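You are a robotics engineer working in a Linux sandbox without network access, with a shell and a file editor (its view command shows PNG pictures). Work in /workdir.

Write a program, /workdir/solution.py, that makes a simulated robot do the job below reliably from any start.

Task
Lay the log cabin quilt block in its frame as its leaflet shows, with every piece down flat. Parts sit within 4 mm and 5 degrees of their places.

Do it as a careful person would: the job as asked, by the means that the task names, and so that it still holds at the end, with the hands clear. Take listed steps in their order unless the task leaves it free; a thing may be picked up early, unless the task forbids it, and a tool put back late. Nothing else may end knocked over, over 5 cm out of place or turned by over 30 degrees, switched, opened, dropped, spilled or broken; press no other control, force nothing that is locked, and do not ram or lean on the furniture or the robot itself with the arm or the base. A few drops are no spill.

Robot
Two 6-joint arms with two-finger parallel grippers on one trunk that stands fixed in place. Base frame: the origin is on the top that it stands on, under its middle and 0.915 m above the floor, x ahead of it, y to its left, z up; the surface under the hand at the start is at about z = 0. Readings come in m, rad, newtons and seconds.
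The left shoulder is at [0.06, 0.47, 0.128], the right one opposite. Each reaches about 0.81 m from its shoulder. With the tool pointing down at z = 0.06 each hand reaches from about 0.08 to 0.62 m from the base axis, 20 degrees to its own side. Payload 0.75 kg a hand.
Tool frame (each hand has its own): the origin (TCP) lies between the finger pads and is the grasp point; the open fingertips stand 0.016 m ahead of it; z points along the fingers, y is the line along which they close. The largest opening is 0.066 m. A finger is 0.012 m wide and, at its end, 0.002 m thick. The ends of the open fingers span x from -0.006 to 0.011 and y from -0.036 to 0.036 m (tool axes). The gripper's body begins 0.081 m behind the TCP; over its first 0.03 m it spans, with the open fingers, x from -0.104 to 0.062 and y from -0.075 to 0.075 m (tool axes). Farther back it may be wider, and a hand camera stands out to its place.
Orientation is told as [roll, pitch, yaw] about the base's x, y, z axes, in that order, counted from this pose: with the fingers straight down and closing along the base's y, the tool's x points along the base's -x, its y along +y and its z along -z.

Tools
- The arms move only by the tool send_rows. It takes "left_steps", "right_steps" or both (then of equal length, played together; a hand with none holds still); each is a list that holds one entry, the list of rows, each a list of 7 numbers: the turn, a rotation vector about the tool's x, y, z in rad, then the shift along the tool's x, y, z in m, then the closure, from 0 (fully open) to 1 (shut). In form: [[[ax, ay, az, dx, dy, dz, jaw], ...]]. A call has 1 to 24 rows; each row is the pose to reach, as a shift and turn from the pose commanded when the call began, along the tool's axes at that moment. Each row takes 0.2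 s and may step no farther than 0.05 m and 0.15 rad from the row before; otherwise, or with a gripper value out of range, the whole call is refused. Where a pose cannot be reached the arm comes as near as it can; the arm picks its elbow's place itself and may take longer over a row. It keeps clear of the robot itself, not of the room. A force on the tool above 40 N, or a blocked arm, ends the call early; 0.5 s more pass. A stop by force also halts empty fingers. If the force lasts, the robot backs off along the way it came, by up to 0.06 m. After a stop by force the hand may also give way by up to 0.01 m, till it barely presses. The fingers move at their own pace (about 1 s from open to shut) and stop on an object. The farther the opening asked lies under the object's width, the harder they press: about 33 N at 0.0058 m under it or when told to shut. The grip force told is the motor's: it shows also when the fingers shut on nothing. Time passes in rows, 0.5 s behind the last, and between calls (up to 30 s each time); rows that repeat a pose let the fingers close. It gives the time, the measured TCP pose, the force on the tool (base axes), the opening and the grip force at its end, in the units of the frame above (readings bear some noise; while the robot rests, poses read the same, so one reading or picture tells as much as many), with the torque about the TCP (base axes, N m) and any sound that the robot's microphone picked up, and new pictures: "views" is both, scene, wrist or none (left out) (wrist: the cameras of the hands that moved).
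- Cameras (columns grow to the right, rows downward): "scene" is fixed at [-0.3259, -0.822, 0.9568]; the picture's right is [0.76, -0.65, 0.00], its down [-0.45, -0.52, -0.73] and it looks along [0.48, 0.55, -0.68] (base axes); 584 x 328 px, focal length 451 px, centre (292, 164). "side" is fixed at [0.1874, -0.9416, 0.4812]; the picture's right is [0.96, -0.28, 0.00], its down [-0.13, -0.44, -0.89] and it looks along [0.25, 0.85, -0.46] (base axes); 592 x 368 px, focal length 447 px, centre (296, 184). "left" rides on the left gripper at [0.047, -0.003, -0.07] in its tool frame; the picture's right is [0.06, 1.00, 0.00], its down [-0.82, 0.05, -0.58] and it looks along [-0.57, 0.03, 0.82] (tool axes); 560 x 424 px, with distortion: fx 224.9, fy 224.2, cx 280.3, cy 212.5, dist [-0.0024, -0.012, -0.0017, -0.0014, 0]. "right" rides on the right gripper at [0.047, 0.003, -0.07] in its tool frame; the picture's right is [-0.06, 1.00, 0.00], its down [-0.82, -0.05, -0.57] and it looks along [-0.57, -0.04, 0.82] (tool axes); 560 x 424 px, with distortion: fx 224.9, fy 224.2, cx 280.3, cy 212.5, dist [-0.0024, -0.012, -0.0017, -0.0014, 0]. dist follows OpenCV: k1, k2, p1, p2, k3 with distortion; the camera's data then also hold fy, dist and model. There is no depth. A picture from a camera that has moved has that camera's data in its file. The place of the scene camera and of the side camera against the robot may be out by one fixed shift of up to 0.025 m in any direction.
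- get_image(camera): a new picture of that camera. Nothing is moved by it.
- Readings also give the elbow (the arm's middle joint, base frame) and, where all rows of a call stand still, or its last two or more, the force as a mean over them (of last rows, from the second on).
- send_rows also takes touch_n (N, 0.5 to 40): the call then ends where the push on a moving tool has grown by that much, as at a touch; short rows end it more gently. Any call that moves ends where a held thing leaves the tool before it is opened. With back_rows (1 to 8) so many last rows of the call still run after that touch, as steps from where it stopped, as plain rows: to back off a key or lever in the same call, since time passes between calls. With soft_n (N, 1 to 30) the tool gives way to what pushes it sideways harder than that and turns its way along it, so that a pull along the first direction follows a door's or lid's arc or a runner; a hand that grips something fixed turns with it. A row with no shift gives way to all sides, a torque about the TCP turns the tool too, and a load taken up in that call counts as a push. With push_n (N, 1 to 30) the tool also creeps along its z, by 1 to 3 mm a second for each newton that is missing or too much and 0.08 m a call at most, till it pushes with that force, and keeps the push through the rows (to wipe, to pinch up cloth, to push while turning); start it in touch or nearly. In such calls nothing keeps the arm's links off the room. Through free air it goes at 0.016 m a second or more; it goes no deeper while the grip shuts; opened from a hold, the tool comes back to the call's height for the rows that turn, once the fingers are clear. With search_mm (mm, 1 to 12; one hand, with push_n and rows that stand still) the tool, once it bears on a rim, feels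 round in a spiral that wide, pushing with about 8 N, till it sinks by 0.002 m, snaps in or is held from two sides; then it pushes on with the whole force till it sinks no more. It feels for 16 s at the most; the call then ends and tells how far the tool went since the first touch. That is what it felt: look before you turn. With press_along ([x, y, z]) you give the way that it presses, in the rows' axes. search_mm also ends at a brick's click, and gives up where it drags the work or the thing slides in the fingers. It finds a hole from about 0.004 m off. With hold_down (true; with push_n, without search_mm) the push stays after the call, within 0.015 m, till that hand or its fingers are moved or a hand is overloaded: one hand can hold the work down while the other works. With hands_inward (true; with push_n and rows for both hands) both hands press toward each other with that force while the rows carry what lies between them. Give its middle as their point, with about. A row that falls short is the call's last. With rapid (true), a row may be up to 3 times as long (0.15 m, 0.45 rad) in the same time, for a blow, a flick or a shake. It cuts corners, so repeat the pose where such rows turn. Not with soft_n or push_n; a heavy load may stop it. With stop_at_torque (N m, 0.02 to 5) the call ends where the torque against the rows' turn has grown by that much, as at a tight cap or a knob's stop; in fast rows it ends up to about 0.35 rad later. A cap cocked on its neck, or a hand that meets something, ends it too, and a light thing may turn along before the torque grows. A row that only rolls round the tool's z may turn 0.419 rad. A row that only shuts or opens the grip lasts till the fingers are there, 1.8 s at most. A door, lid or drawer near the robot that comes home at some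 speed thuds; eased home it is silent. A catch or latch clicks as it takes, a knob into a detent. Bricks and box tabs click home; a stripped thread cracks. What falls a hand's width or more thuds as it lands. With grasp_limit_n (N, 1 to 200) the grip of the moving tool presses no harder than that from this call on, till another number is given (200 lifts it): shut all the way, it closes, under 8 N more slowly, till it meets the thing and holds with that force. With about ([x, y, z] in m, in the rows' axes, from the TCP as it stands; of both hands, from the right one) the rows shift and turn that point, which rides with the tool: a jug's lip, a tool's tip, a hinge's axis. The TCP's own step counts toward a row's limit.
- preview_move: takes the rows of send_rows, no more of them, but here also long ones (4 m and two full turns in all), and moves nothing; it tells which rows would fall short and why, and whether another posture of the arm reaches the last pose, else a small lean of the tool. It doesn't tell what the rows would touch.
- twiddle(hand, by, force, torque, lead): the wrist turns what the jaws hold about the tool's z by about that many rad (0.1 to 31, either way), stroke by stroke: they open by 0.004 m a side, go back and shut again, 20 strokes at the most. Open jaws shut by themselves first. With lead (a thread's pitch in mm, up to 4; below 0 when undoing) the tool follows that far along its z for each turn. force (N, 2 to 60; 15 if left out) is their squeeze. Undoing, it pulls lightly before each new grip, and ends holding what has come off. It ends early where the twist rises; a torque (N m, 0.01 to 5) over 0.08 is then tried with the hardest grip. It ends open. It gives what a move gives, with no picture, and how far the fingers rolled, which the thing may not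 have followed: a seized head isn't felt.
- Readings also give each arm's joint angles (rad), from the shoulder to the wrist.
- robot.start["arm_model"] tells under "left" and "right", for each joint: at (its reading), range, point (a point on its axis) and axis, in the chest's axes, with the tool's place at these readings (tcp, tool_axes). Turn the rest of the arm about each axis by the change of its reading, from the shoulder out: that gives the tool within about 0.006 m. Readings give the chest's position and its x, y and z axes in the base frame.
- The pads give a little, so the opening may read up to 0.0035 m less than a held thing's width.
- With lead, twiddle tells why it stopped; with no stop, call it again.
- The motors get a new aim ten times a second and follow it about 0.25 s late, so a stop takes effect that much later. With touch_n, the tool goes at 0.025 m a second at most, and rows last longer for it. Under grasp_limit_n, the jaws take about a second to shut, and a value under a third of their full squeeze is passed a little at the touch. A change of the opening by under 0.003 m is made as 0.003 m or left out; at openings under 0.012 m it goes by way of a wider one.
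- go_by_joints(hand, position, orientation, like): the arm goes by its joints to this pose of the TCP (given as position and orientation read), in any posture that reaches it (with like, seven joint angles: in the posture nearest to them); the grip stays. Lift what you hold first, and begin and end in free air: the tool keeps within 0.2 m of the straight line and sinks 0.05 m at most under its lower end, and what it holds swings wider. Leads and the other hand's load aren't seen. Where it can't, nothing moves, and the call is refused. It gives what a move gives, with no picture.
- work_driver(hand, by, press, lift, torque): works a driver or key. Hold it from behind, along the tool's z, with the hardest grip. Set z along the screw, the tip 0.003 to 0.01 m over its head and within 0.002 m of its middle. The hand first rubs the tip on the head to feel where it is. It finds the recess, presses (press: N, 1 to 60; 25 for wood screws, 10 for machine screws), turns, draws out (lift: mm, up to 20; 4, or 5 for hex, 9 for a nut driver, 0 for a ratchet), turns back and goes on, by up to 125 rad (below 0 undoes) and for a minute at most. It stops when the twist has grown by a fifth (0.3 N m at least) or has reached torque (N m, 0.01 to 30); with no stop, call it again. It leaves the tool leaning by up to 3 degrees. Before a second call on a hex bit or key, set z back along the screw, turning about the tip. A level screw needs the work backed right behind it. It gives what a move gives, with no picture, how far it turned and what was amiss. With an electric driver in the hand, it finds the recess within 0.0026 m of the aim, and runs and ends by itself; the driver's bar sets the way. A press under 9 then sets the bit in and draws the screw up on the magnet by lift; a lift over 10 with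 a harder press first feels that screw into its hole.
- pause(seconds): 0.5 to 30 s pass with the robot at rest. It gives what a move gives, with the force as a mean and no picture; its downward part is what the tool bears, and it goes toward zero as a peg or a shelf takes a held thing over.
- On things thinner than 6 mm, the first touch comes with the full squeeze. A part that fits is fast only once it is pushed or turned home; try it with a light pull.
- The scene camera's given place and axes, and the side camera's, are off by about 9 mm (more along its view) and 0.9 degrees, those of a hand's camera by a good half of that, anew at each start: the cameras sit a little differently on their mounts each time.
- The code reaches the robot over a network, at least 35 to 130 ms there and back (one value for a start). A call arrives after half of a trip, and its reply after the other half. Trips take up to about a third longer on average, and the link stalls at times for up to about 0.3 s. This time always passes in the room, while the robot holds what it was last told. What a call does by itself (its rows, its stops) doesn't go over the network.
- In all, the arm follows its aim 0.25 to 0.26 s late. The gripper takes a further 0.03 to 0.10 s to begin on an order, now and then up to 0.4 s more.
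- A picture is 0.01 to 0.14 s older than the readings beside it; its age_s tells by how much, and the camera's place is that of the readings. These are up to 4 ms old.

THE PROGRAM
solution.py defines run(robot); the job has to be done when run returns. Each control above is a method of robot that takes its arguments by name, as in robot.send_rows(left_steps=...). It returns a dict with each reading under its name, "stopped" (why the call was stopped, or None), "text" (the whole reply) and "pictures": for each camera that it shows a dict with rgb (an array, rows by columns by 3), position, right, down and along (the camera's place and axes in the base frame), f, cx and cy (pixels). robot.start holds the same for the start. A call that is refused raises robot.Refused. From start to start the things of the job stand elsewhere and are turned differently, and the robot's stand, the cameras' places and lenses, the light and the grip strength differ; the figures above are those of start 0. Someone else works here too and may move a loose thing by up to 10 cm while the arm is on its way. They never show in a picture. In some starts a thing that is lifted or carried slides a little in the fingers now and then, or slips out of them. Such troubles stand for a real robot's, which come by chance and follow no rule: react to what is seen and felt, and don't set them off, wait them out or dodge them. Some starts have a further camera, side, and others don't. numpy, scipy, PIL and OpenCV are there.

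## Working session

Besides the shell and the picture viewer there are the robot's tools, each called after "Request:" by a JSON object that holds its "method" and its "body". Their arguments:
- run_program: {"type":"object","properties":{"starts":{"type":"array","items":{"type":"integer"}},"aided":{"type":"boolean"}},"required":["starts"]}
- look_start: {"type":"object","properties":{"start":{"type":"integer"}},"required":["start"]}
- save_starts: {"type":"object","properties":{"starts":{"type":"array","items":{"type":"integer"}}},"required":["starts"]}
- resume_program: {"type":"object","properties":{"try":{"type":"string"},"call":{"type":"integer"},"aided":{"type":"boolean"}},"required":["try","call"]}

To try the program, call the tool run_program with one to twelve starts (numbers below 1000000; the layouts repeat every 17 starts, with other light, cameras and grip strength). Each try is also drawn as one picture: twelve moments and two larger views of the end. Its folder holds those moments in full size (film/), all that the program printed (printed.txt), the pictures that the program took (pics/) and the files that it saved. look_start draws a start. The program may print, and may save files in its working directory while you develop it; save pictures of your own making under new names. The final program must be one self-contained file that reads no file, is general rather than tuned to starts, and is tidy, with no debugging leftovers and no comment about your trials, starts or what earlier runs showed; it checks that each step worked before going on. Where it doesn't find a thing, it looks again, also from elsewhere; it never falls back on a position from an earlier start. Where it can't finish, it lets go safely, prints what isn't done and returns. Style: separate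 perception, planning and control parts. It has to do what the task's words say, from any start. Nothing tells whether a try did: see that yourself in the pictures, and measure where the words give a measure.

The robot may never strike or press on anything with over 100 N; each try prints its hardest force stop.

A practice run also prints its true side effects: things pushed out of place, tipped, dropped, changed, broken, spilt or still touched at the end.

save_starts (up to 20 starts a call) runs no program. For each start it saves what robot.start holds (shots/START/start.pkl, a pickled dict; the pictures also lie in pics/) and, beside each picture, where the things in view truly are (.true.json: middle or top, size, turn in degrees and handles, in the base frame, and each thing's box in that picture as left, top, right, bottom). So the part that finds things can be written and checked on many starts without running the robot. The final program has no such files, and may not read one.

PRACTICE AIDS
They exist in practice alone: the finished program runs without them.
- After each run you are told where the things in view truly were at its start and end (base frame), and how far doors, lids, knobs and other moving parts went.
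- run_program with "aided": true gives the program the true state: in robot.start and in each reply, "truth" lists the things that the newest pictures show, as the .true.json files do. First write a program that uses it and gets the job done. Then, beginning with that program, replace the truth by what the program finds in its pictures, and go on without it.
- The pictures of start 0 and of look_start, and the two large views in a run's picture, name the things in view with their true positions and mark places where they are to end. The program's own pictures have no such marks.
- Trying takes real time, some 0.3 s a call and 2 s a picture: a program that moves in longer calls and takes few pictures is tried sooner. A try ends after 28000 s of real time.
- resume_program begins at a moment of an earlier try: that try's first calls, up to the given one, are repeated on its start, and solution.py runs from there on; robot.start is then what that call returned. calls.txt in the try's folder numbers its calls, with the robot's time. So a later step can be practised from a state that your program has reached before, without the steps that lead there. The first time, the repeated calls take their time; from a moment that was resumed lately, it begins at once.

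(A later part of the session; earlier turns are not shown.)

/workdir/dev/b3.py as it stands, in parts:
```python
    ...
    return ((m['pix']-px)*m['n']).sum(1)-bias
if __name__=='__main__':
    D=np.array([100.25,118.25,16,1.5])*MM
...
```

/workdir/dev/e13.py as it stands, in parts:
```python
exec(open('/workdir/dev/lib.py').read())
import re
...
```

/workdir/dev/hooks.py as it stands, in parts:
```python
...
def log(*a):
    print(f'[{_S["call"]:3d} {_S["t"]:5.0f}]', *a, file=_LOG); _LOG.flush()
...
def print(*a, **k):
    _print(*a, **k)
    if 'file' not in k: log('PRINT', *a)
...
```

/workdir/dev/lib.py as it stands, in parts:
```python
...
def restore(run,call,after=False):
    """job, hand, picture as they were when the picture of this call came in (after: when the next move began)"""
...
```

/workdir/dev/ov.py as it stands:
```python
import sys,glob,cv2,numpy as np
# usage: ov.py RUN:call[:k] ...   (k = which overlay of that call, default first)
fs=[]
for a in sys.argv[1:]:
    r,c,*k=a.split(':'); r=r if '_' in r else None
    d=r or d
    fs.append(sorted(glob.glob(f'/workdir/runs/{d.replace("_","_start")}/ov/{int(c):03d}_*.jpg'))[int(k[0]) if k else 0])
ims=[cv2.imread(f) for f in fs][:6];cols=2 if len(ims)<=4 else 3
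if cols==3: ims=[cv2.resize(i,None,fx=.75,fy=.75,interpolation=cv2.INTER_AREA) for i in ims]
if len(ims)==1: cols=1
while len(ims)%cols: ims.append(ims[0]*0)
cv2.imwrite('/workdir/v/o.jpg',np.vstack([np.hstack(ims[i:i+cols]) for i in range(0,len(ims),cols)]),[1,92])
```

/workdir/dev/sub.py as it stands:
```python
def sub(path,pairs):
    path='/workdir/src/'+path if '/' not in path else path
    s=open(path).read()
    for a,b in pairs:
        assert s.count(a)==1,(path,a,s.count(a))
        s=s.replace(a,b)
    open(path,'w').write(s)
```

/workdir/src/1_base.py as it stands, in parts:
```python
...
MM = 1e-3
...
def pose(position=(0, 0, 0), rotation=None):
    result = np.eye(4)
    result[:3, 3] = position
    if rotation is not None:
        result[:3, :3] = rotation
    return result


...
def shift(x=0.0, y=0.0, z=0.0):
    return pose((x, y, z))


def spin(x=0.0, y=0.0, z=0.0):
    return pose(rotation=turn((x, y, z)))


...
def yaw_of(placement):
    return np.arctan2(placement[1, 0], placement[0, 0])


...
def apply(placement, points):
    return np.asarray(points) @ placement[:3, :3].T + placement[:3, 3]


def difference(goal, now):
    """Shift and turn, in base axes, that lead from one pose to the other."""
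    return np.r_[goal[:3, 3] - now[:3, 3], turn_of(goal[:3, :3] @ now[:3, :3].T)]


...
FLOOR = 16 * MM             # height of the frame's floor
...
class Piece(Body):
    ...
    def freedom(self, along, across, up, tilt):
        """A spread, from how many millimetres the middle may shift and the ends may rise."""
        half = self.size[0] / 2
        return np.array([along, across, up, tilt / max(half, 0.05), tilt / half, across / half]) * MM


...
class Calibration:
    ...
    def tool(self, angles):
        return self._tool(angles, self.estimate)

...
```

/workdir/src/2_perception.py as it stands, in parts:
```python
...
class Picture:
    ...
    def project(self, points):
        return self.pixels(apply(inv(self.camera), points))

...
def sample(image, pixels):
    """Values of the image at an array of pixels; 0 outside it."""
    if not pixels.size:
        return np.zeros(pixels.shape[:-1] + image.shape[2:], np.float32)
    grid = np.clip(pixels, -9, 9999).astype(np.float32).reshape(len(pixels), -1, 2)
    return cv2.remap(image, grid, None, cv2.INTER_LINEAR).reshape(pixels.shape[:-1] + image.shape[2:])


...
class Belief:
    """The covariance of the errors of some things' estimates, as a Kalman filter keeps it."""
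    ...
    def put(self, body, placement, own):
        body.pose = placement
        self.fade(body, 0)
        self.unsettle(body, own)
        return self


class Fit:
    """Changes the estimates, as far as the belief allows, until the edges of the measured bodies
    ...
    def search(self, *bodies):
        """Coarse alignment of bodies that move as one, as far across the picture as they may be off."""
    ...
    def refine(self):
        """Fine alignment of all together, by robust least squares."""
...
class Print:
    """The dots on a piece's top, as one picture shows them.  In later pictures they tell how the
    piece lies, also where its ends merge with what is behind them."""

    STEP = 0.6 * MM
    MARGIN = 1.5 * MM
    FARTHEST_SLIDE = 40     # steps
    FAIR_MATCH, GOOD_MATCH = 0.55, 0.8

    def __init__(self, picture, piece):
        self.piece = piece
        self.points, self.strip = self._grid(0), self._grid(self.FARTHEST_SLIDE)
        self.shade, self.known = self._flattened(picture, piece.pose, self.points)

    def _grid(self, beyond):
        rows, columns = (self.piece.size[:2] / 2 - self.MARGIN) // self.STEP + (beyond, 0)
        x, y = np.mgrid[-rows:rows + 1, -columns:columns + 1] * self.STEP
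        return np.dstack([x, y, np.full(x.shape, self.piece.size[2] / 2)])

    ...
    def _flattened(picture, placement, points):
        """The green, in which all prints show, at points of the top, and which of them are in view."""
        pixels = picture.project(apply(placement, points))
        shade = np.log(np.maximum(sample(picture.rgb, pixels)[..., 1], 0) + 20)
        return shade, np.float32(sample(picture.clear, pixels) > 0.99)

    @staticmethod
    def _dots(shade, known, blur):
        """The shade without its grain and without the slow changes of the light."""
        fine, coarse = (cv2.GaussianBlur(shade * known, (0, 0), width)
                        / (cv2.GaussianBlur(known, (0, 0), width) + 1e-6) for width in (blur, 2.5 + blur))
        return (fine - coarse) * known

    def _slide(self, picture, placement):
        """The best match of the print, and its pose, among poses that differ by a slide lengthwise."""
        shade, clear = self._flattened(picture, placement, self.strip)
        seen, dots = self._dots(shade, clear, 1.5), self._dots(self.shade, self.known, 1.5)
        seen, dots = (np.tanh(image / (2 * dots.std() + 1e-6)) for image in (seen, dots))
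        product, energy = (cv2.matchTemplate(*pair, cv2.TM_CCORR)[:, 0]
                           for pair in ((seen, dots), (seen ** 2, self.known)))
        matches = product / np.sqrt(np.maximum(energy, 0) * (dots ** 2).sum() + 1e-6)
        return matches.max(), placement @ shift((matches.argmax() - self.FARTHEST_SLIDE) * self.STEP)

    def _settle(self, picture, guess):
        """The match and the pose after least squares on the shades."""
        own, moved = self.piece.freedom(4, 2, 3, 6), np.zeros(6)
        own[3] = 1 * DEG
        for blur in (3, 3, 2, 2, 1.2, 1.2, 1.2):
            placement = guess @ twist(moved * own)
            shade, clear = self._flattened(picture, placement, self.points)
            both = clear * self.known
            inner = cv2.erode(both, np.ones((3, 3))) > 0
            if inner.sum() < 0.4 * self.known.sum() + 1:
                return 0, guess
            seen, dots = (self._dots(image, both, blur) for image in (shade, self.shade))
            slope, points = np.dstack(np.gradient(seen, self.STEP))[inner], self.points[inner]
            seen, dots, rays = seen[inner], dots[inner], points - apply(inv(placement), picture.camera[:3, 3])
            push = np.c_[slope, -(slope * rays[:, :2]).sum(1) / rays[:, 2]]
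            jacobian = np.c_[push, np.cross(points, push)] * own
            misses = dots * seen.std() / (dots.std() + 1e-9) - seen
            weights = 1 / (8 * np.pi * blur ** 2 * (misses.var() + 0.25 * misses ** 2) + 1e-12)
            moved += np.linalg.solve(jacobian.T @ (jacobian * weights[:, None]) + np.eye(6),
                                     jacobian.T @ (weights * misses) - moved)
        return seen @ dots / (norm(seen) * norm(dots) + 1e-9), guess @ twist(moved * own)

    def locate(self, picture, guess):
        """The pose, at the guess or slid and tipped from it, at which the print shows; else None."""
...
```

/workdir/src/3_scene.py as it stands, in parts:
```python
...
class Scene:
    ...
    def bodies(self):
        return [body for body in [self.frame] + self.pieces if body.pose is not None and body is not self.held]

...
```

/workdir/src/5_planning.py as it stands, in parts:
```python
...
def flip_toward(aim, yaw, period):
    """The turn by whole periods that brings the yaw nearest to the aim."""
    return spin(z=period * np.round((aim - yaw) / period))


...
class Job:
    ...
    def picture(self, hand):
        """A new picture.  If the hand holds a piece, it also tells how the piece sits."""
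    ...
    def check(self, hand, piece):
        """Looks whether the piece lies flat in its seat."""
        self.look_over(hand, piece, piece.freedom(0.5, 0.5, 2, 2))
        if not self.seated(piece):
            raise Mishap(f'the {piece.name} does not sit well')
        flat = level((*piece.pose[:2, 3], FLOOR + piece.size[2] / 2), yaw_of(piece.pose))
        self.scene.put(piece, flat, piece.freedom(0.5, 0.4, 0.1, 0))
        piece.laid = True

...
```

```bash
cd /workdir && cp -r src dev/src_016 && python3 - <<'E'
exec(open('/workdir/dev/sub.py').read())
sub('2_perception.py',[
('''    FARTHEST_SLIDE = 40     # steps
''','''    FARTHEST_SLIDE = np.array([40, 12])     # steps along and across
'''),
('''        rows, columns = (self.piece.size[:2] / 2 - self.MARGIN) // self.STEP + (beyond, 0)
''','''        rows, columns = (self.piece.size[:2] / 2 - self.MARGIN) // self.STEP + beyond
'''),
('''among poses that differ by a slide lengthwise."""''','''among poses that differ by a slide."""'''),
('''        product, energy = (cv2.matchTemplate(*pair, cv2.TM_CCORR)[:, 0]
                           for pair in ((seen, dots), (seen ** 2, self.known)))
        matches = product / np.sqrt(np.maximum(energy, 0) * (dots ** 2).sum() + 1e-6)
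        return matches.max(), placement @ shift((matches.argmax() - self.FARTHEST_SLIDE) * self.STEP)
''','''        product, energy = (cv2.matchTemplate(*pair, cv2.TM_CCORR) for pair in ((seen, dots), (seen ** 2, self.known)))
        matches = product / np.sqrt(np.maximum(energy, 0) * (dots ** 2).sum() + 1e-6)
        steps = np.unravel_index(matches.argmax(), matches.shape) - self.FARTHEST_SLIDE
        return matches.max(), placement @ shift(*steps * self.STEP)
'''),
])
E
cat > dev/f1.py <<'E'
# chain: look_over -> near -> check, with far print and edges
exec(open('/workdir/dev/lib.py').read())
import re
np.set_printoptions(precision=1)
def steps(run):
    out=[];cur=None
    for l in open(f'/workdir/runs/{run}/log.txt'):
        c=int(l[1:4]);t=l[11:].strip()
        m=re.match(r'(PICK|INSERT|HAND_ON|CHECK) (\w+) (.*)',t)
        if m: cur=dict(kind=m[1],name=m[3],calls=[],bad=False);out.append(cur)
        elif cur is not None and t.startswith(('follow','print','held')) and c not in cur['calls']: cur['calls'].append(c)
        elif cur is not None and t.startswith('PRINT Mishap') and 'sit well' not in t: cur['bad']=True
    return out
def piece_of(job,name): return next(p for p in job.scene.pieces if p.name==name)
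M=[]
_s=Print._settle
def st(s,*a):
    r=_s(s,*a);M.append(round(float(r[0]),2));return r
Print._settle=st
def edges(job,pic,p,pl,fr):
    alone=Belief([p]).put(p,pl,p.freedom(*fr)); b=[x for x in job.scene.bodies() if x is not p]+[p]
    Fit(alone,pic,b,[p]).search(p).refine(); return p.pose
def ends(job,p,pl):
    s=job.seats[p];q=inv(s.pose)@inv(job.scene.frame.pose)@pl;e=apply(q@flip_toward(0,yaw_of(q),s.period),np.array([(1,0,-1),(-1,0,-1)])*s.size/2);e=e[np.argsort(-e[:,0])]
    return np.r_[abs(e[:,0].mean())-s.slack/2,e[:,1]*(s.side or 1),e[:,2]-FLOOR]/MM
if __name__=='__main__':
  R=[]
  for run in sys.argv[1:]:
    pr={}
    for s in steps(run):
        if s['bad']: continue
        if s['kind']=='PICK' and len(s['calls'])>=2:
            job,h,pic=restore(run,s['calls'][0],True);p=piece_of(job,s['name'])
            if p.on_frame: edges(job,pic,p,p.pose,(3,1,3,2))
            far=Print(pic,p)
            job,h,pic=restore(run,s['calls'][1],True);p=piece_of(job,s['name']);old=p.pose
            M.clear();pl=far.locate(pic,p.pose);m=list(M)
            if pl is not None: edges(job,pic,p,pl,(.5,.4,.7,.7))
            pr[s['name']]=Print(pic,p),m,difference(inv(old)@p.pose,pose())/U
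        if s['kind']=='CHECK' and s['name'] in pr:
            job,h,pic=restore(run,s['calls'][0],True);p=piece_of(job,s['name']);near,m,d=pr[s['name']]
            g=p.pose
            if g is None: continue
            res=[]
            for k in range(int(round(2*np.pi/p.period))):
                M.clear();pl=near.locate(pic,g@spin(z=k*p.period));res.append((max(M),pl))
            res.sort(key=lambda r:-r[0]);pl=res[0][1]
            if pl is None: print(run,s,'none');continue
            a=ends(job,p,pl);b=ends(job,p,edges(job,pic,p,pl,(1,.5,1.5,1.5)))
            old=re.findall(r'\[ *%d .*MISFIT(.*)'%s['calls'][0],open(f'/workdir/runs/{run}/log.txt').read())[0]
            print(run[-7:],s['calls'][0],s['name'][:12].ljust(12),m,'chk',[r[0] for r in res[:2]],a,b,'old',old[old.index('up'):]);R.append((a,b))
  R=np.array(R);print(R.mean(0),R.std(0))
E
export OMP_NUM_THREADS=1; python3 dev/f1.py 016_start15 016_start13 016_start17 > v/f1a.txt & python3 dev/f1.py 016_start11 016_start12 016_start20 > v/f1b.txt; wait; cat v/f1a.txt; tail -4 v/f1b.txt
```

```text
start15 40 long blue lo [0.98] chk [0.98, 0.21] [-0.6 -0.3  0.  -0.9 -2.7] [-0.4 -0.3 -0.1 -1.1 -2.2] old up [-3.8 -6.2]
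start15 64 long blue lo [0.97] chk [0.84, 0.24] [-0.   0.   0.3 -1.8  0.1] [ 1.2  0.   0.1 -1.4  0.6] old up [-4.   0.4]
start15 150 short blue l [0.98] chk [0.98, 0.18] [-0.8 -0.3 -0.3 -1.4 -1.9] [-1.  -0.6 -0.4 -1.3 -2. ] old up [-1.6 -2.2]
start15 188 long pink lo [0.89] chk [0.91, 0.16] [-0.1 -0.2  0.3 -1.3 -0.9] [-0.3 -0.   0.2 -1.  -0.7] old up [-2.8 -1.7]
start15 228 short pink l [0.91] chk [0.91, 0.14] [-0.6  0.2 -0.1 -1.1 -2.5] [-0.7  0.2  0.  -1.  -2.2] old up [-2.  -4.1]
start15 259 long purple  [0.98] chk [0.97, 0.24] [-0.3 -0.8 -1.2 -1.  -1.2] [-0.4 -1.  -1.3 -1.  -1.6] old up [-1.5 -2.3]
start15 280 short purple [0.98] chk [0.98, 0.26] [-0.7  0.6  0.1 -1.2 -1.2] [-0.5  0.5 -0.1 -1.7 -2. ] old up [-1.3 -1.3]
start15 302 long yellow  [0.89] chk [0.88, 0.19] [-0.9 -0.3  0.2 -0.8 -0.8] [-1.2 -0.1  0.  -1.1 -1. ] old up [ 0.8 -0.7]
start15 323 short yellow [0.88] chk [0.88, 0.23] [-1.4 -0.3  0.2 -1.3 -1.9] [-1.5 -0.3  0.1 -1.3 -1.8] old up [-1.4 -1.6]
start15 348 long green l [0.96] chk [0.95, 0.27] [-1.6 -0.4 -0.7 -1.2 -1.7] [-1.5 -0.5 -0.6 -1.3 -2.1] old up [-1.3 -1.4]
start15 369 short green  [0.97] chk [0.96, 0.3] [-1.8  0.1 -0.1 -1.5 -0.4] [-1.8  0.1 -0.  -1.6 -0.8] old up [-1.6 -0.7]
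start15 390 long cream l [0.94] chk [0.9, 0.18] [-1.2 -0.6 -0.4 -0.8 -0.7] [-1.2 -0.4 -0.5 -0.8 -0.8] old up [-0.8 -1.2]
start15 427 short cream  [0.95] chk [0.94, 0.2] [-1.9 -0.4 -0.7 -0.7  0.8] [-2.2 -0.4 -0.6 -0.7  0.5] old up [-0.6  1. ]
start15 450 red hearth s [0.99] chk [0.98, 0.27] [-1.5  0.7  0.8 -2.2 -1.9] [-1.4  0.7  0.9 -1.8 -2. ] old up [-2.3 -2.2]
start13 42 long blue lo [0.98] chk [0.97, 0.2] [-0.4 -1.1 -0.9 -1.1 -0.8] [-0.5 -1.3 -1.  -1.  -2.3] old up [0. 2.]
start13 62 long blue lo [0.98] chk [0.98, 0.22] [-0.4 -0.2  0.5 -0.6  2.1] [-0.2 -0.2  0.6 -0.6  2.2] old up [0.4 2.8]
start13 98 short blue l [0.98] chk [0.98, 0.19] [-0.4  0.2 -0.2 -0.6  1.3] [-0.2  0.   0.  -3.2  1. ] old up [-0.4  0.5]
start13 134 long pink lo [0.9] chk [0.94, 0.17] [-1.   0.2  0.3 -0.9 -1. ] [-0.9  0.3  0.3 -1.3 -0.7] old up [-0.5 -1.6]
start13 182 short pink l [0.91] chk [0.93, 0.13] [-0.3 -0.1 -0.6 -0.9 -1. ] [ 0.1  0.  -0.7 -0.8 -2.1] old up [-0.6 -0.2]
start13 204 long purple  [0.98] chk [0.98, 0.25] [-0.7  0.6 -0.  -0.8 -1.1] [-0.7  0.4 -0.1 -0.8 -1.6] old up [-1.6 -2. ]
start13 225 short purple [0.99] chk [0.99, 0.24] [-0.6 -0.5  0.2 -1.1 -1.6] [-0.6 -0.7  0.2 -1.4 -1.3] old up [-1.6 -1.7]
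start13 246 long yellow  [0.86] chk [0.89, 0.3] [-0.8 -0.5 -0.3  1.3  1.2] [-0.8 -0.4 -0.3 -0.3 -0.9] old up [2.6 2.2]
start13 268 short yellow [0.93] chk [0.91, 0.26] [-1.1 -0.7 -0.9 -1.  -1.9] [-1.  -0.7 -1.  -1.1 -2.2] old up [-1.1 -1.7]
start13 290 long green l [0.98] chk [0.97, 0.23] [-0.3  0.  -0.4 -1.1 -1.4] [ 0.2 -0.  -0.5 -1.2 -2.3] old up [-1.3 -0.8]
start13 313 short green  [0.98] chk [0.98, 0.31] [-1.6 -0.3  0.1 -1.4 -0.9] [-1.8 -0.2  0.1 -1.2 -1.1] old up [-1.5 -1.1]
start13 335 long cream l [0.93] chk [0.93, 0.23] [-1.2 -0.2 -0.2 -1.1 -0.9] [-0.9 -0.1 -0.1 -1.4 -0.7] old up [-0.7 -1. ]
start13 372 short cream  [0.97] chk [0.97, 0.23] [-0.5 -0.8 -1.2 -1.3 -0.4] [-1.1 -0.9 -1.2 -1.2 -0.5] old up [-1.5 -0.6]
start13 393 red hearth s [0.99] chk [0.99, 0.28] [-1.6  0.1  0.6 -1.8 -1.1] [-2.1  0.   0.6 -1.2 -1.4] old up [-1.6 -1.5]
start17 40 long blue lo [0.98] chk [0.98, 0.22] [-0.6 -0.2  0.3 -1.2 -1.4] [-0.7 -0.2  0.2 -1.  -1.6] old up [-1.3 -1.3]
start17 81 short blue l [0.98] chk [0.98, 0.22] [-0.2 -0.  -0.1 -0.6 -0.3] [-0.2 -0.2 -0.1 -0.9 -1.2] old up [-0.8 -1. ]
start17 125 long pink lo [0.89] chk [0.9, 0.15] [-0.6 -0.1  0.3  0.4 -0.7] [-0.8  0.1  0.4  0.4 -1.1] old up [-0.  -0.9]
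start17 164 short pink l [0.9] chk [0.92, 0.15] [-1.1  0.3  0.1 -1.1 -1.3] [-0.7  0.4  0.2 -1.  -2.5] old up [-1.6 -1.7]
start17 191 long purple  [0.98] chk [0.98, 0.28] [-1.2  0.1  0.1 -1.1 -2. ] [-1.2 -0.  -0.  -1.1 -2.8] old up [-1.9 -3. ]
start17 213 short purple [0.98] chk [0.98, 0.23] [-1.5  0.2  0.4 -0.6 -1.1] [-1.3  0.2  0.3 -1.2 -1.8] old up [-1.3 -2.2]
start17 242 long yellow  [0.87] chk [0.86, 0.25] [-1.1 -0.4 -0.1  0.6  0.8] [-1.2 -0.2 -0.3 -0.6 -0.9] old up [1.5 1.9]
start17 265 short yellow [0.9] chk [0.89, 0.22] [-1.6 -0.3 -0.4 -0.9 -1.8] [-1.6 -0.3 -0.4 -0.9 -1.8] old up [-0.9 -1.5]
start17 287 long green l [0.97] chk [0.97, 0.19] [-1.7  0.3 -0.  -1.  -1.2] [-1.7  0.1 -0.2 -1.  -1.2] old up [-1.1 -1. ]
start17 308 short green  [0.98] chk [0.98, 0.32] [-1.6  0.1  0.2 -1.6 -1.1] [-1.9  0.   0.3 -0.9 -1.5] old up [-2. -2.]
start17 330 long cream l [0.91] chk [0.9, 0.18] [-0.1 -1.8 -1.  -0.9 -1.2] [-0.2 -2.  -1.  -0.8 -0.7] old up [-1.  -1.1]
start17 349 long cream l [0.94] chk [0.94, 0.21] [-1.7 -0.7 -0.7 -0.8 -0.9] [-1.7 -0.6 -0.7 -0.4 -0.4] old up [-0.3 -0.7]
start17 391 short cream  [0.94] chk [0.95, 0.14] [-1.8 -0.4 -0.7 -1.1 -0.6] [-2.2 -0.4 -0.7 -0.5 -0.7] old up [-1.4 -1.1]
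start17 414 red hearth s [0.99] chk [0.99, 0.3] [-0.9 -1.7  0.  -1.5 -1.2] [-0.8 -1.7 -0.1 -1.1 -1.1] old up [-1.4 -1.5]
[[-1.  -0.2 -0.1 -1.  -0.9]
 [-0.9 -0.3 -0.2 -1.1 -1.2]] [[0.5 0.5 0.5 0.6 1. ]
 [0.7 0.5 0.5 0.5 1. ]]
start20 414 red hearth s [0.99] chk [0.99, 0.28] [-1.7 -0.2  0.3 -1.7 -1.3] [-1.  -0.2  0.  -0.4  0.4] old up [-1.6 -1.5]
[[-0.8 -0.2 -0.2 -1.1 -0.9]
 [-0.8 -0.2 -0.2 -1.1 -1. ]] [[0.6 0.5 0.5 0.6 0.8]
 [0.6 0.5 0.5 0.7 0.8]]
```

```bash
cd /workdir && ls runs/016_start15/film | head -30; tail -32 runs/016_start15/log.txt | grep -v shows | head -8 | cut -c1-170; python3 dev/ov.py 016_15:150 :452 :134:1 :214:1
```

```text
00_0s.png
01_38s.png
02_80s.png
03_111s.png
04_143s.png
05_202s.png
06_262s.png
07_365s.png
08_458s.png
09_566s.png
10_779s.png
11_832s.png
[452   822]   MISFIT along 1.1 outward [-0.5 -0.1] up [-0.1 -0.1]
[452   822]   MISFIT along 0.5 outward [-0.7 -0.6] up [-0.1 -0.1]
[452   822]   MISFIT along 0.8 outward [-1.1 -1. ] up [-0.2 -0.2]
[452   822]   MISFIT along -1.0 outward [0.8 0.3] up [-0.1 -0.1]
[452   822]   MISFIT along 0.6 outward [-0.1 -0.1] up [-0.1 -0.1]
[452   822]   MISFIT along -0.8 outward [-0.9 -0.5] up [-0.1 -0.1]
[452   822]   MISFIT along -0.3 outward [-0.4 -0.8] up [-0.1 -0.1]
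[452   822]   MISFIT along 0.6 outward [0.2 0. ] up [-0. -0.]
```

View /workdir/v/o.jpg

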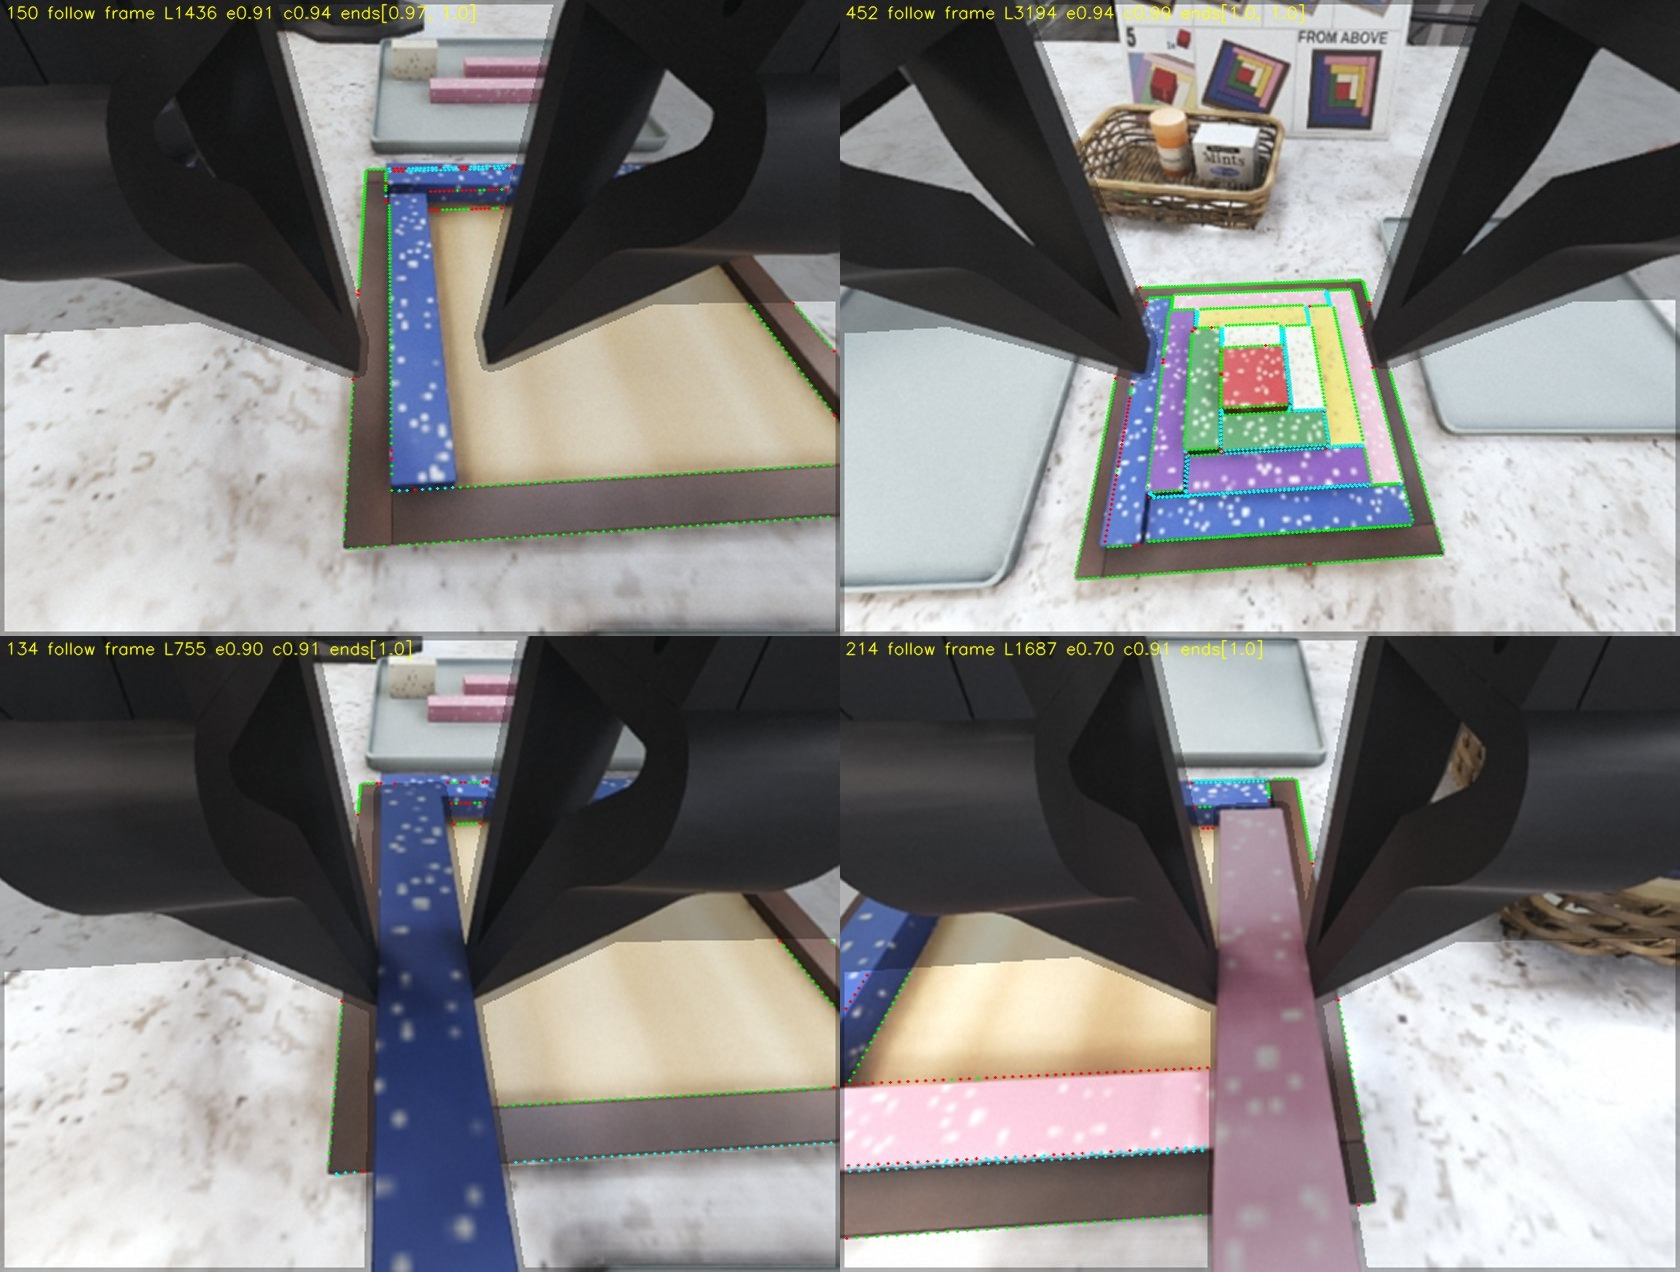

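```bash
cd /workdir && cat > dev/f2.py <<'E'
import re,glob,sys
for name in ('long blue','short blue','long pink','short pink','long yellow'):
  print(name)
  for f in sorted(glob.glob('/workdir/runs/01[56]*/log.txt')):
    txt=open(f).read()
    for m in re.finditer(r'INSERT (\w)\w+ '+name+r' log\n(.*?)(CHECK|PRINT)',txt,re.S):
        b=m[2]; parts=b.split('LET_GO')
        if len(parts)<3: continue
        g=lambda t:[float(x) for x in t.split()]
        h0=g(re.findall(r'held .*\]\s+\[(.*?)\]',parts[0])[-1]); h1=g(re.findall(r'held .*\]\s+\[(.*?)\]',parts[1])[0])
        u=g(re.findall(r'up \[(.*?)\]',parts[1])[0]); z=g(re.findall(r'miss \[(.*?)\]',parts[1])[0])[2]
        print(f'({m[1]} dp{h1[4]-h0[4]:.1f} du{u[1]-u[0]:.1f} u{(u[0]+u[1])/2-z:.1f})',end=' ')
  print()
E
python3 dev/f2.py
```

```text
long blueTraceback (most recent call last):
  File "/workdir/dev/f2.py", line 12, in <module>
    print(f'({m[1]} dp{h1[4]-h0[4]:.1f} du{u[1]-u[0]:.1f} u{(u[0]+u[1])/2-z:.1f})',end=' ')
                       ~~^^^
IndexError: list index out of range
```

```bash
cd /workdir && sed -i "s/r'held .\*\\\\\]\\\\s+\\\\\[(.\*?)\\\\\]'/r'held .* \\\\[(.*?)\\\\]'/g" dev/f2.py && grep -n "h0=" dev/f2.py && python3 dev/f2.py
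```

```text
10:        h0=g(re.findall(r'held .* \[(.*?)\]',parts[0])[-1]); h1=g(re.findall(r'held .* \[(.*?)\]',parts[1])[0])
long blue
(l dp-0.2 du0.7 u1.9) (l dp0.1 du0.7 u1.4) (l dp0.3 du0.9 u1.3) (l dp-0.1 du-0.1 u0.1) (l dp-0.3 du-0.2 u0.8) (l dp0.0 du0.6 u1.2) (l dp0.1 du0.4 u0.3) (l dp0.2 du0.8 u0.0) (l dp0.2 du1.3 u1.3) (l dp-0.4 du-0.1 u0.2) (l dp-0.1 du-0.4 u-0.7) (l dp-0.5 du-1.3 u-0.2) (l dp-0.1 du-0.1 u0.5) (l dp0.1 du0.0 u0.4) (l dp0.0 du-0.5 u-0.2) (l dp-0.3 du-1.0 u-0.5) 
short blue
(r dp0.2 du0.3 u0.6) (r dp-0.3 du-0.2 u0.7) (r dp0.5 du1.2 u0.9) (l dp0.2 du0.1 u0.1) (l dp-0.2 du-1.4 u2.0) (r dp-0.3 du0.6 u0.5) (l dp-0.2 du0.2 u0.2) (r dp0.2 du-0.1 u0.8) (l dp-0.7 du1.8 u0.5) (r dp3.6 du-0.8 u-0.6) (l dp-0.4 du1.3 u0.3) (r dp-0.4 du0.1 u0.4) (r dp0.3 du0.7 u0.4) (r dp0.0 du0.3 u-0.0) (l dp0.0 du0.5 u-0.1) 
long pink
(r dp0.0 du-0.2 u0.2) (r dp-0.2 du-0.2 u0.3) (r dp0.5 du-1.1 u0.7) (r dp-0.4 du1.0 u-0.5) (r dp-0.3 du0.2 u0.1) (r dp0.3 du0.0 u0.6) (r dp-0.2 du0.5 u0.4) (r dp0.0 du-0.2 u1.1) (r dp-0.1 du-0.1 u0.1) (r dp-0.3 du1.1 u-0.1) (r dp-0.7 du1.0 u-0.6) (r dp-0.3 du0.5 u0.2) (r dp0.0 du0.1 u-0.1) (r dp-0.4 du1.4 u0.1) (r dp-0.1 du0.9 u-0.1) 
short pink
(r dp0.4 du1.2 u0.0) (r dp0.1 du0.8 u0.6) (r dp0.4 du1.4 u0.8) (r dp0.0 du-0.2 u-0.4) (r dp0.2 du0.5 u0.3) (r dp-0.4 du0.1 u0.2) (r dp0.1 du0.8 u0.5) (r dp0.1 du-0.1 u-0.1) (r dp-0.4 du-1.2 u-0.8) (r dp0.1 du0.5 u0.2) (r dp-0.4 du0.5 u-0.1) (r dp-0.2 du0.5 u0.5) (r dp-0.3 du0.1 u0.2) 
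long yellow
(r dp-0.6 du1.4 u-0.2) (r dp0.0 du0.0 u-0.3) (r dp-0.2 du0.0 u0.3) (r dp0.2 du-0.4 u0.1) (r dp-0.5 du0.6 u-0.3) (r dp-0.1 du0.6 u2.1) (r dp0.0 du-0.1 u0.1) (r dp-0.6 du1.2 u1.9) (r dp0.1 du-0.3 u2.1) (r dp0.0 du-0.2 u1.5) (r dp0.4 du-0.3 u0.2) (r dp0.1 du0.0 u1.4) (r dp-0.9 du1.9 u1.6) (r dp-0.3 du0.8 u-0.2) (r dp-0.1 du0.3 u0.1) 
```

```bash
cd /workdir && cat > dev/f3.py <<'E'
# held chain: far print only vs near print, with and without edges
exec(open('/workdir/dev/f1.py').read().split("if __name__")[0])
from collections import defaultdict
D=defaultdict(list)
for run in sys.argv[1:]:
    pr={}
    for s in steps(run):
        if s['bad']: continue
        if s['kind']=='PICK' and len(s['calls'])>=2:
            job,h,pic=restore(run,s['calls'][0],True);p=piece_of(job,s['name'])
            if p.on_frame: pr.pop(s['name'],None); continue
            far=Print(pic,p)
            job,h,pic=restore(run,s['calls'][1],True);p=piece_of(job,s['name']);old=p.pose
            pl=far.locate(pic,p.pose)
            if pl is not None: p.pose=pl
            pr[s['name']]=far,Print(pic,p)
        if s['kind']=='INSERT' and s['name'] in pr:
            rows=[];ms=[]
            for c in s['calls'][:3]:
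                job,h,pic=restore(run,c,True);p=piece_of(job,s['name'])
                if job.grip is None or job.scene.held is None: continue
                g=pic.tool@job.grip;row=[];m=[]
                for P in pr[s['name']]:
                    M.clear();pl=P.locate(pic,g);m.append(max(M))
                    if pl is None: pl=g@shift(.05)
                    for e in (0,1):
                        if e:
                            alone=Belief([p]).put(p,pl,p.freedom(1,.5,1.5,2));Fit(alone,pic,job.scene.bodies()+[p],[p]).refine();pl=p.pose
                        d=difference(inv(g)@pl,pose());row.append([d[0]/MM,d[1]/MM,d[2]/MM,d[4]*p.size[0]/2/MM])
                rows.append(row);ms.append(m)
            if len(rows)>1: D[p.colour].append((np.mean(rows,0),np.std(rows,0),np.min(ms,0)))
np.set_printoptions(precision=2)
for c,v in D.items():
    print(c,len(v),'min match far,near',np.min([x[2] for x in v],0))
    for i,n in enumerate(('far','far+e','near','near+e')): print('  ',n.ljust(7),'mean',np.mean([x[0][i] for x in v],0),'sd',np.std([x[0][i] for x in v],0),'scatter',np.sqrt(np.mean([x[1][i]**2 for x in v],0)))
E
export OMP_NUM_THREADS=1; python3 dev/f3.py 016_start15 016_start13 016_start17 016_start16 > v/f1a.txt & python3 dev/f3.py 016_start11 016_start12 016_start20 016_start19 > v/f1b.txt; wait; cat v/f1a.txt; grep -A4 "yellow\|cream" v/f1b.txt
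```

```text
blue 5 min match far,near [0.96 0.98]
   far     mean [-0.87 -0.16  0.25 -0.04] sd [1.13 0.15 0.78 0.22] scatter [0.   0.   0.01 0.01]
   far+e   mean [-0.77 -0.04  0.01 -0.45] sd [1.13 0.04 0.85 0.36] scatter [0.04 0.02 0.1  0.17]
   near    mean [-0.87 -0.16  0.26 -0.03] sd [1.13 0.15 0.79 0.23] scatter [0. 0. 0. 0.]
   near+e  mean [-0.77 -0.03  0.01 -0.46] sd [1.13 0.04 0.86 0.37] scatter [0.04 0.02 0.1  0.16]
purple 8 min match far,near [0.96 0.97]
   far     mean [-0.51  0.12  0.33  0.19] sd [0.17 0.05 0.15 0.07] scatter [0.01 0.01 0.01 0.01]
   far+e   mean [-0.44  0.08  0.21 -0.2 ] sd [0.19 0.06 0.14 0.22] scatter [0.06 0.02 0.12 0.29]
   near    mean [-0.49  0.09  0.31  0.14] sd [0.16 0.06 0.14 0.09] scatter [0.   0.01 0.   0.  ]
   near+e  mean [-0.43  0.06  0.18 -0.21] sd [0.18 0.06 0.14 0.21] scatter [0.06 0.02 0.11 0.29]
yellow 8 min match far,near [0.4  0.46]
   far     mean [ 6.67 -0.03 -0.03 -0.45] sd [8.53 0.08 0.28 0.64] scatter [14.    0.05  0.2   0.81]
   far+e   mean [ 6.59 -0.03 -0.25 -0.65] sd [8.56 0.07 0.29 0.69] scatter [13.89  0.07  0.26  0.58]
   near    mean [ 2.69  0.   -0.18 -0.85] sd [5.94 0.06 0.33 0.99] scatter [7.92 0.04 0.17 1.11]
   near+e  mean [ 2.61 -0.02 -0.28 -0.87] sd [5.92 0.07 0.28 0.9 ] scatter [7.85 0.06 0.21 0.84]
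green 8 min match far,near [0.95 0.95]
   far     mean [ 0.08  0.06  0.04 -0.08] sd [0.14 0.1  0.12 0.07] scatter [0.02 0.02 0.03 0.02]
   far+e   mean [-0.2   0.03  0.03 -0.04] sd [0.26 0.04 0.2  0.14] scatter [0.11 0.05 0.15 0.13]
   near    mean [ 0.08  0.09  0.06 -0.07] sd [0.13 0.11 0.11 0.08] scatter [0.01 0.01 0.01 0.01]
   near+e  mean [-0.2   0.05  0.04 -0.04] sd [0.26 0.04 0.2  0.16] scatter [0.11 0.04 0.15 0.13]
cream 4 min match far,near [0.88 0.83]
   far     mean [0.02 0.05 0.12 0.02] sd [0.17 0.07 0.17 0.18] scatter [0.05 0.04 0.05 0.04]
   far+e   mean [-0.02  0.05  0.07  0.15] sd [0.2  0.08 0.27 0.34] scatter [0.1  0.06 0.14 0.21]
   near    mean [ 0.14  0.05 -0.06 -0.13] sd [0.12 0.07 0.14 0.12] scatter [0.01 0.01 0.01 0.01]
   near+e  mean [-0.01  0.04  0.04  0.14] sd [0.2  0.07 0.25 0.33] scatter [0.1  0.05 0.14 0.21]
red 4 min match far,near [0.98 0.98]
   far     mean [-0.03 -0.04  0.23  0.01] sd [0.05 0.03 0.06 0.03] scatter [0.01 0.   0.01 0.01]
   far+e   mean [-0.05 -0.01 -0.08  0.12] sd [0.05 0.05 0.07 0.1 ] scatter [0.02 0.02 0.07 0.07]
   near    mean [-0.04 -0.03  0.24  0.01] sd [0.06 0.03 0.07 0.02] scatter [0. 0. 0. 0.]
   near+e  mean [-0.05 -0.01 -0.08  0.12] sd [0.05 0.05 0.07 0.11] scatter [0.02 0.02 0.07 0.07]
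yellow 8 min match far,near [0.38 0.63]
   far     mean [ 4.09 -0.03  0.04 -0.16] sd [11.13  0.05  0.09  0.28] scatter [8.23 0.02 0.08 0.1 ]
   far+e   mean [ 4.09  0.01 -0.21 -0.19] sd [11.04  0.05  0.18  0.15] scatter [8.18 0.03 0.2  0.26]
   near    mean [-0.02 -0.02  0.06 -0.2 ] sd [0.28 0.08 0.14 0.29] scatter [0.04 0.02 0.05 0.13]
   near+e  mean [-0.   -0.01 -0.16 -0.13] sd [0.27 0.06 0.14 0.24] scatter [0.07 0.02 0.19 0.17]
--
cream 4 min match far,near [0.86 0.84]
   far     mean [ 0.2   0.02  0.02 -0.17] sd [0.08 0.07 0.18 0.06] scatter [0.07 0.02 0.08 0.07]
   far+e   mean [-0.01  0.05  0.15  0.04] sd [0.27 0.09 0.5  0.29] scatter [0.1  0.04 0.18 0.24]
   near    mean [ 0.27  0.02 -0.07 -0.25] sd [0.06 0.06 0.16 0.08] scatter [0.03 0.01 0.04 0.04]
   near+e  mean [-0.01  0.05  0.15  0.03] sd [0.27 0.08 0.5  0.29] scatter [0.1  0.03 0.18 0.24]
```

```bash
cd /workdir && cat > dev/f4.py <<'E'
exec(open('/workdir/dev/f1.py').read().split("if __name__")[0])
rows=[]
for run in sys.argv[1:]:
    for s in steps(run):
        if 'long yellow' in s['name'] and not s['bad'] or (s['kind']=='INSERT' and 'long yellow' in s['name'] and run.endswith('17')):
            for c in s['calls'][:2]:
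                job,h,pic=restore(run,c,True);p=piece_of(job,s['name'])
                pl=pic.tool@job.grip if job.scene.held is p and s['kind']=='INSERT' else p.pose
                p.pose=pl;P=Print(pic,p);im=sample(pic.rgb,pic.project(apply(pl,P.points))).transpose(1,0,2)
                ch=[np.repeat(np.clip(128+600*Print._dots(np.log(np.maximum(im[...,k],0)+20),P.known.T.copy(),1.2),0,255)[...,None],3,2) for k in range(3)]
                rows.append(np.vstack([np.hstack([im[...,::-1]]+ch),np.zeros((2,4*im.shape[1],3))]))
cv2.imwrite('/workdir/v/o.jpg',cv2.resize(np.clip(np.vstack(rows),0,255).astype(np.uint8),None,fx=1.7,fy=1.7))
E
python3 dev/f4.py 016_start17 016_start13 016_start12
```

```text
(no output)
```

View /workdir/v/o.jpg

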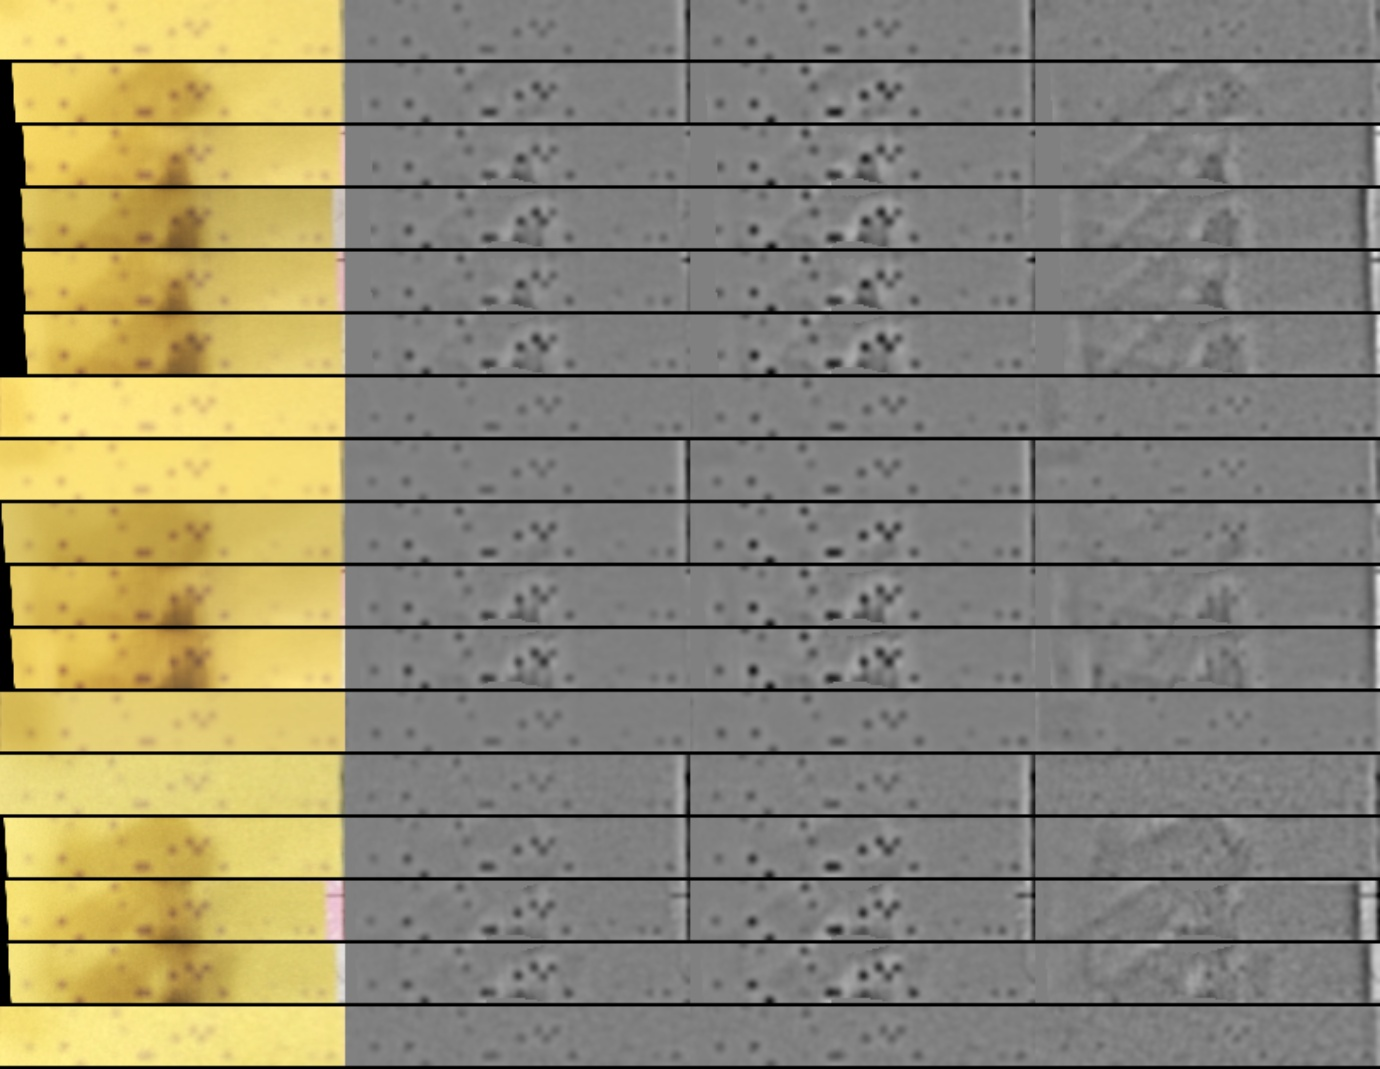

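```bash
cd /workdir && python3 - <<'E'
exec(open('/workdir/dev/sub.py').read())
sub('2_perception.py',[
('''    MARGIN = 1.5 * MM
''','''    MARGIN = 1.5 * MM
    BLUR = 2.5                              # pixels by which the surroundings shine into the top
'''),
('''        self.shade, self.known = self._flattened(picture, piece.pose, self.points)
''','''        self.shade, self.known = self._top(picture, piece.pose)
'''),
('''        """The green, in which all prints show, at points of the top, and which of them are in view."""
        pixels = picture.project(apply(placement, points))
        shade = np.log(np.maximum(sample(picture.rgb, pixels)[..., 1], 0) + 20)
        return shade, np.float32(sample(picture.clear, pixels) > 0.99)
''','''        """The green, in which all prints show, at points of the top's plane, and which of them are in view."""
        pixels = picture.project(apply(placement, points))
        shade = np.log(np.maximum(sample(picture.rgb, pixels)[..., 1], 0) + 20)
        return shade, np.float32(sample(picture.clear, pixels) > 0.99)

    def _top(self, picture, placement):
        """The same for the top itself, without its blurred border."""
        shade, clear = self._flattened(picture, placement, self.points)
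        scales = norm(np.gradient(picture.project(apply(placement, self.points)), self.STEP, axis=(0, 1)), axis=3)
        border = (self.piece.size[:2] / 2 - abs(self.points[..., :2])) * scales.transpose(1, 2, 0)
        return shade, clear * (border.min(2) > self.BLUR)
'''),
('''            shade, clear = self._flattened(picture, placement, self.points)
            both''','''            shade, clear = self._top(picture, placement)
            both'''),
])
E
export OMP_NUM_THREADS=1; python3 dev/f3.py 016_start15 016_start13 016_start17 016_start16 > v/f1a.txt & python3 dev/f3.py 016_start11 016_start12 016_start20 016_start19 > v/f1b.txt; wait; grep -A4 "yellow\|cream\|blue" v/f1a.txt; grep -A4 "yellow\|cream" v/f1b.txt; grep match v/f1?.txt
```

```text
blue 5 min match far,near [0.96 0.98]
   far     mean [-0.87 -0.16  0.26 -0.01] sd [1.13 0.15 0.77 0.21] scatter [0.01 0.01 0.01 0.02]
   far+e   mean [-0.77 -0.04  0.02 -0.45] sd [1.13 0.04 0.85 0.36] scatter [0.04 0.02 0.1  0.17]
   near    mean [-0.87 -0.15  0.26 -0.02] sd [1.13 0.15 0.79 0.23] scatter [0.   0.   0.   0.01]
   near+e  mean [-0.77 -0.03  0.02 -0.46] sd [1.13 0.04 0.86 0.37] scatter [0.04 0.02 0.1  0.17]
--
yellow 8 min match far,near [0.81 0.68]
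   far     mean [0.44 0.01 0.07 0.  ] sd [0.61 0.06 0.28 0.35] scatter [0.08 0.01 0.08 0.29]
   far+e   mean [ 0.37 -0.   -0.43 -0.14] sd [0.64 0.06 0.54 0.41] scatter [0.14 0.04 0.3  0.4 ]
   near    mean [ 0.57  0.01 -0.08 -0.4 ] sd [0.84 0.06 0.2  1.01] scatter [0.21 0.02 0.17 0.74]
   near+e  mean [ 0.5  -0.03 -0.38 -0.48] sd [0.88 0.07 0.49 0.96] scatter [0.25 0.04 0.29 0.6 ]
--
cream 4 min match far,near [0.88 0.83]
   far     mean [0.03 0.05 0.11 0.01] sd [0.16 0.08 0.16 0.16] scatter [0.05 0.04 0.05 0.03]
   far+e   mean [-0.02  0.05  0.07  0.15] sd [0.21 0.08 0.28 0.34] scatter [0.09 0.06 0.14 0.21]
   near    mean [ 0.14  0.04 -0.06 -0.12] sd [0.09 0.07 0.12 0.09] scatter [0.01 0.01 0.01 0.01]
   near+e  mean [-0.01  0.04  0.04  0.14] sd [0.2  0.07 0.26 0.34] scatter [0.1  0.05 0.14 0.2 ]
yellow 8 min match far,near [0.77 0.73]
   far     mean [-0.08 -0.03  0.05  0.09] sd [0.13 0.05 0.09 0.78] scatter [0.18 0.03 0.12 0.81]
   far+e   mean [-0.05 -0.01 -0.22  0.1 ] sd [0.13 0.04 0.2  0.81] scatter [0.21 0.03 0.09 0.85]
   near    mean [-0.02 -0.01  0.06 -0.2 ] sd [0.29 0.06 0.14 0.31] scatter [0.02 0.02 0.03 0.06]
   near+e  mean [-0.   -0.01 -0.17 -0.14] sd [0.28 0.05 0.15 0.22] scatter [0.06 0.02 0.13 0.15]
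--
cream 4 min match far,near [0.86 0.84]
   far     mean [ 0.2   0.02  0.02 -0.17] sd [0.07 0.07 0.18 0.06] scatter [0.07 0.02 0.07 0.07]
   far+e   mean [-0.01  0.05  0.15  0.04] sd [0.27 0.09 0.5  0.29] scatter [0.1  0.04 0.18 0.24]
   near    mean [ 0.25  0.02 -0.06 -0.23] sd [0.07 0.05 0.17 0.08] scatter [0.03 0.01 0.04 0.04]
   near+e  mean [-0.01  0.05  0.15  0.04] sd [0.27 0.08 0.5  0.29] scatter [0.1  0.03 0.18 0.24]
v/f1a.txt:blue 5 min match far,near [0.96 0.98]
v/f1a.txt:purple 8 min match far,near [0.97 0.97]
v/f1a.txt:yellow 8 min match far,near [0.81 0.68]
v/f1a.txt:green 8 min match far,near [0.96 0.95]
v/f1a.txt:cream 4 min match far,near [0.88 0.83]
v/f1a.txt:red 4 min match far,near [0.98 0.98]
v/f1b.txt:blue 5 min match far,near [0.96 0.98]
v/f1b.txt:purple 8 min match far,near [0.96 0.97]
v/f1b.txt:yellow 8 min match far,near [0.77 0.73]
v/f1b.txt:green 8 min match far,near [0.95 0.95]
v/f1b.txt:cream 4 min match far,near [0.86 0.84]
v/f1b.txt:red 4 min match far,near [0.97 0.98]
```

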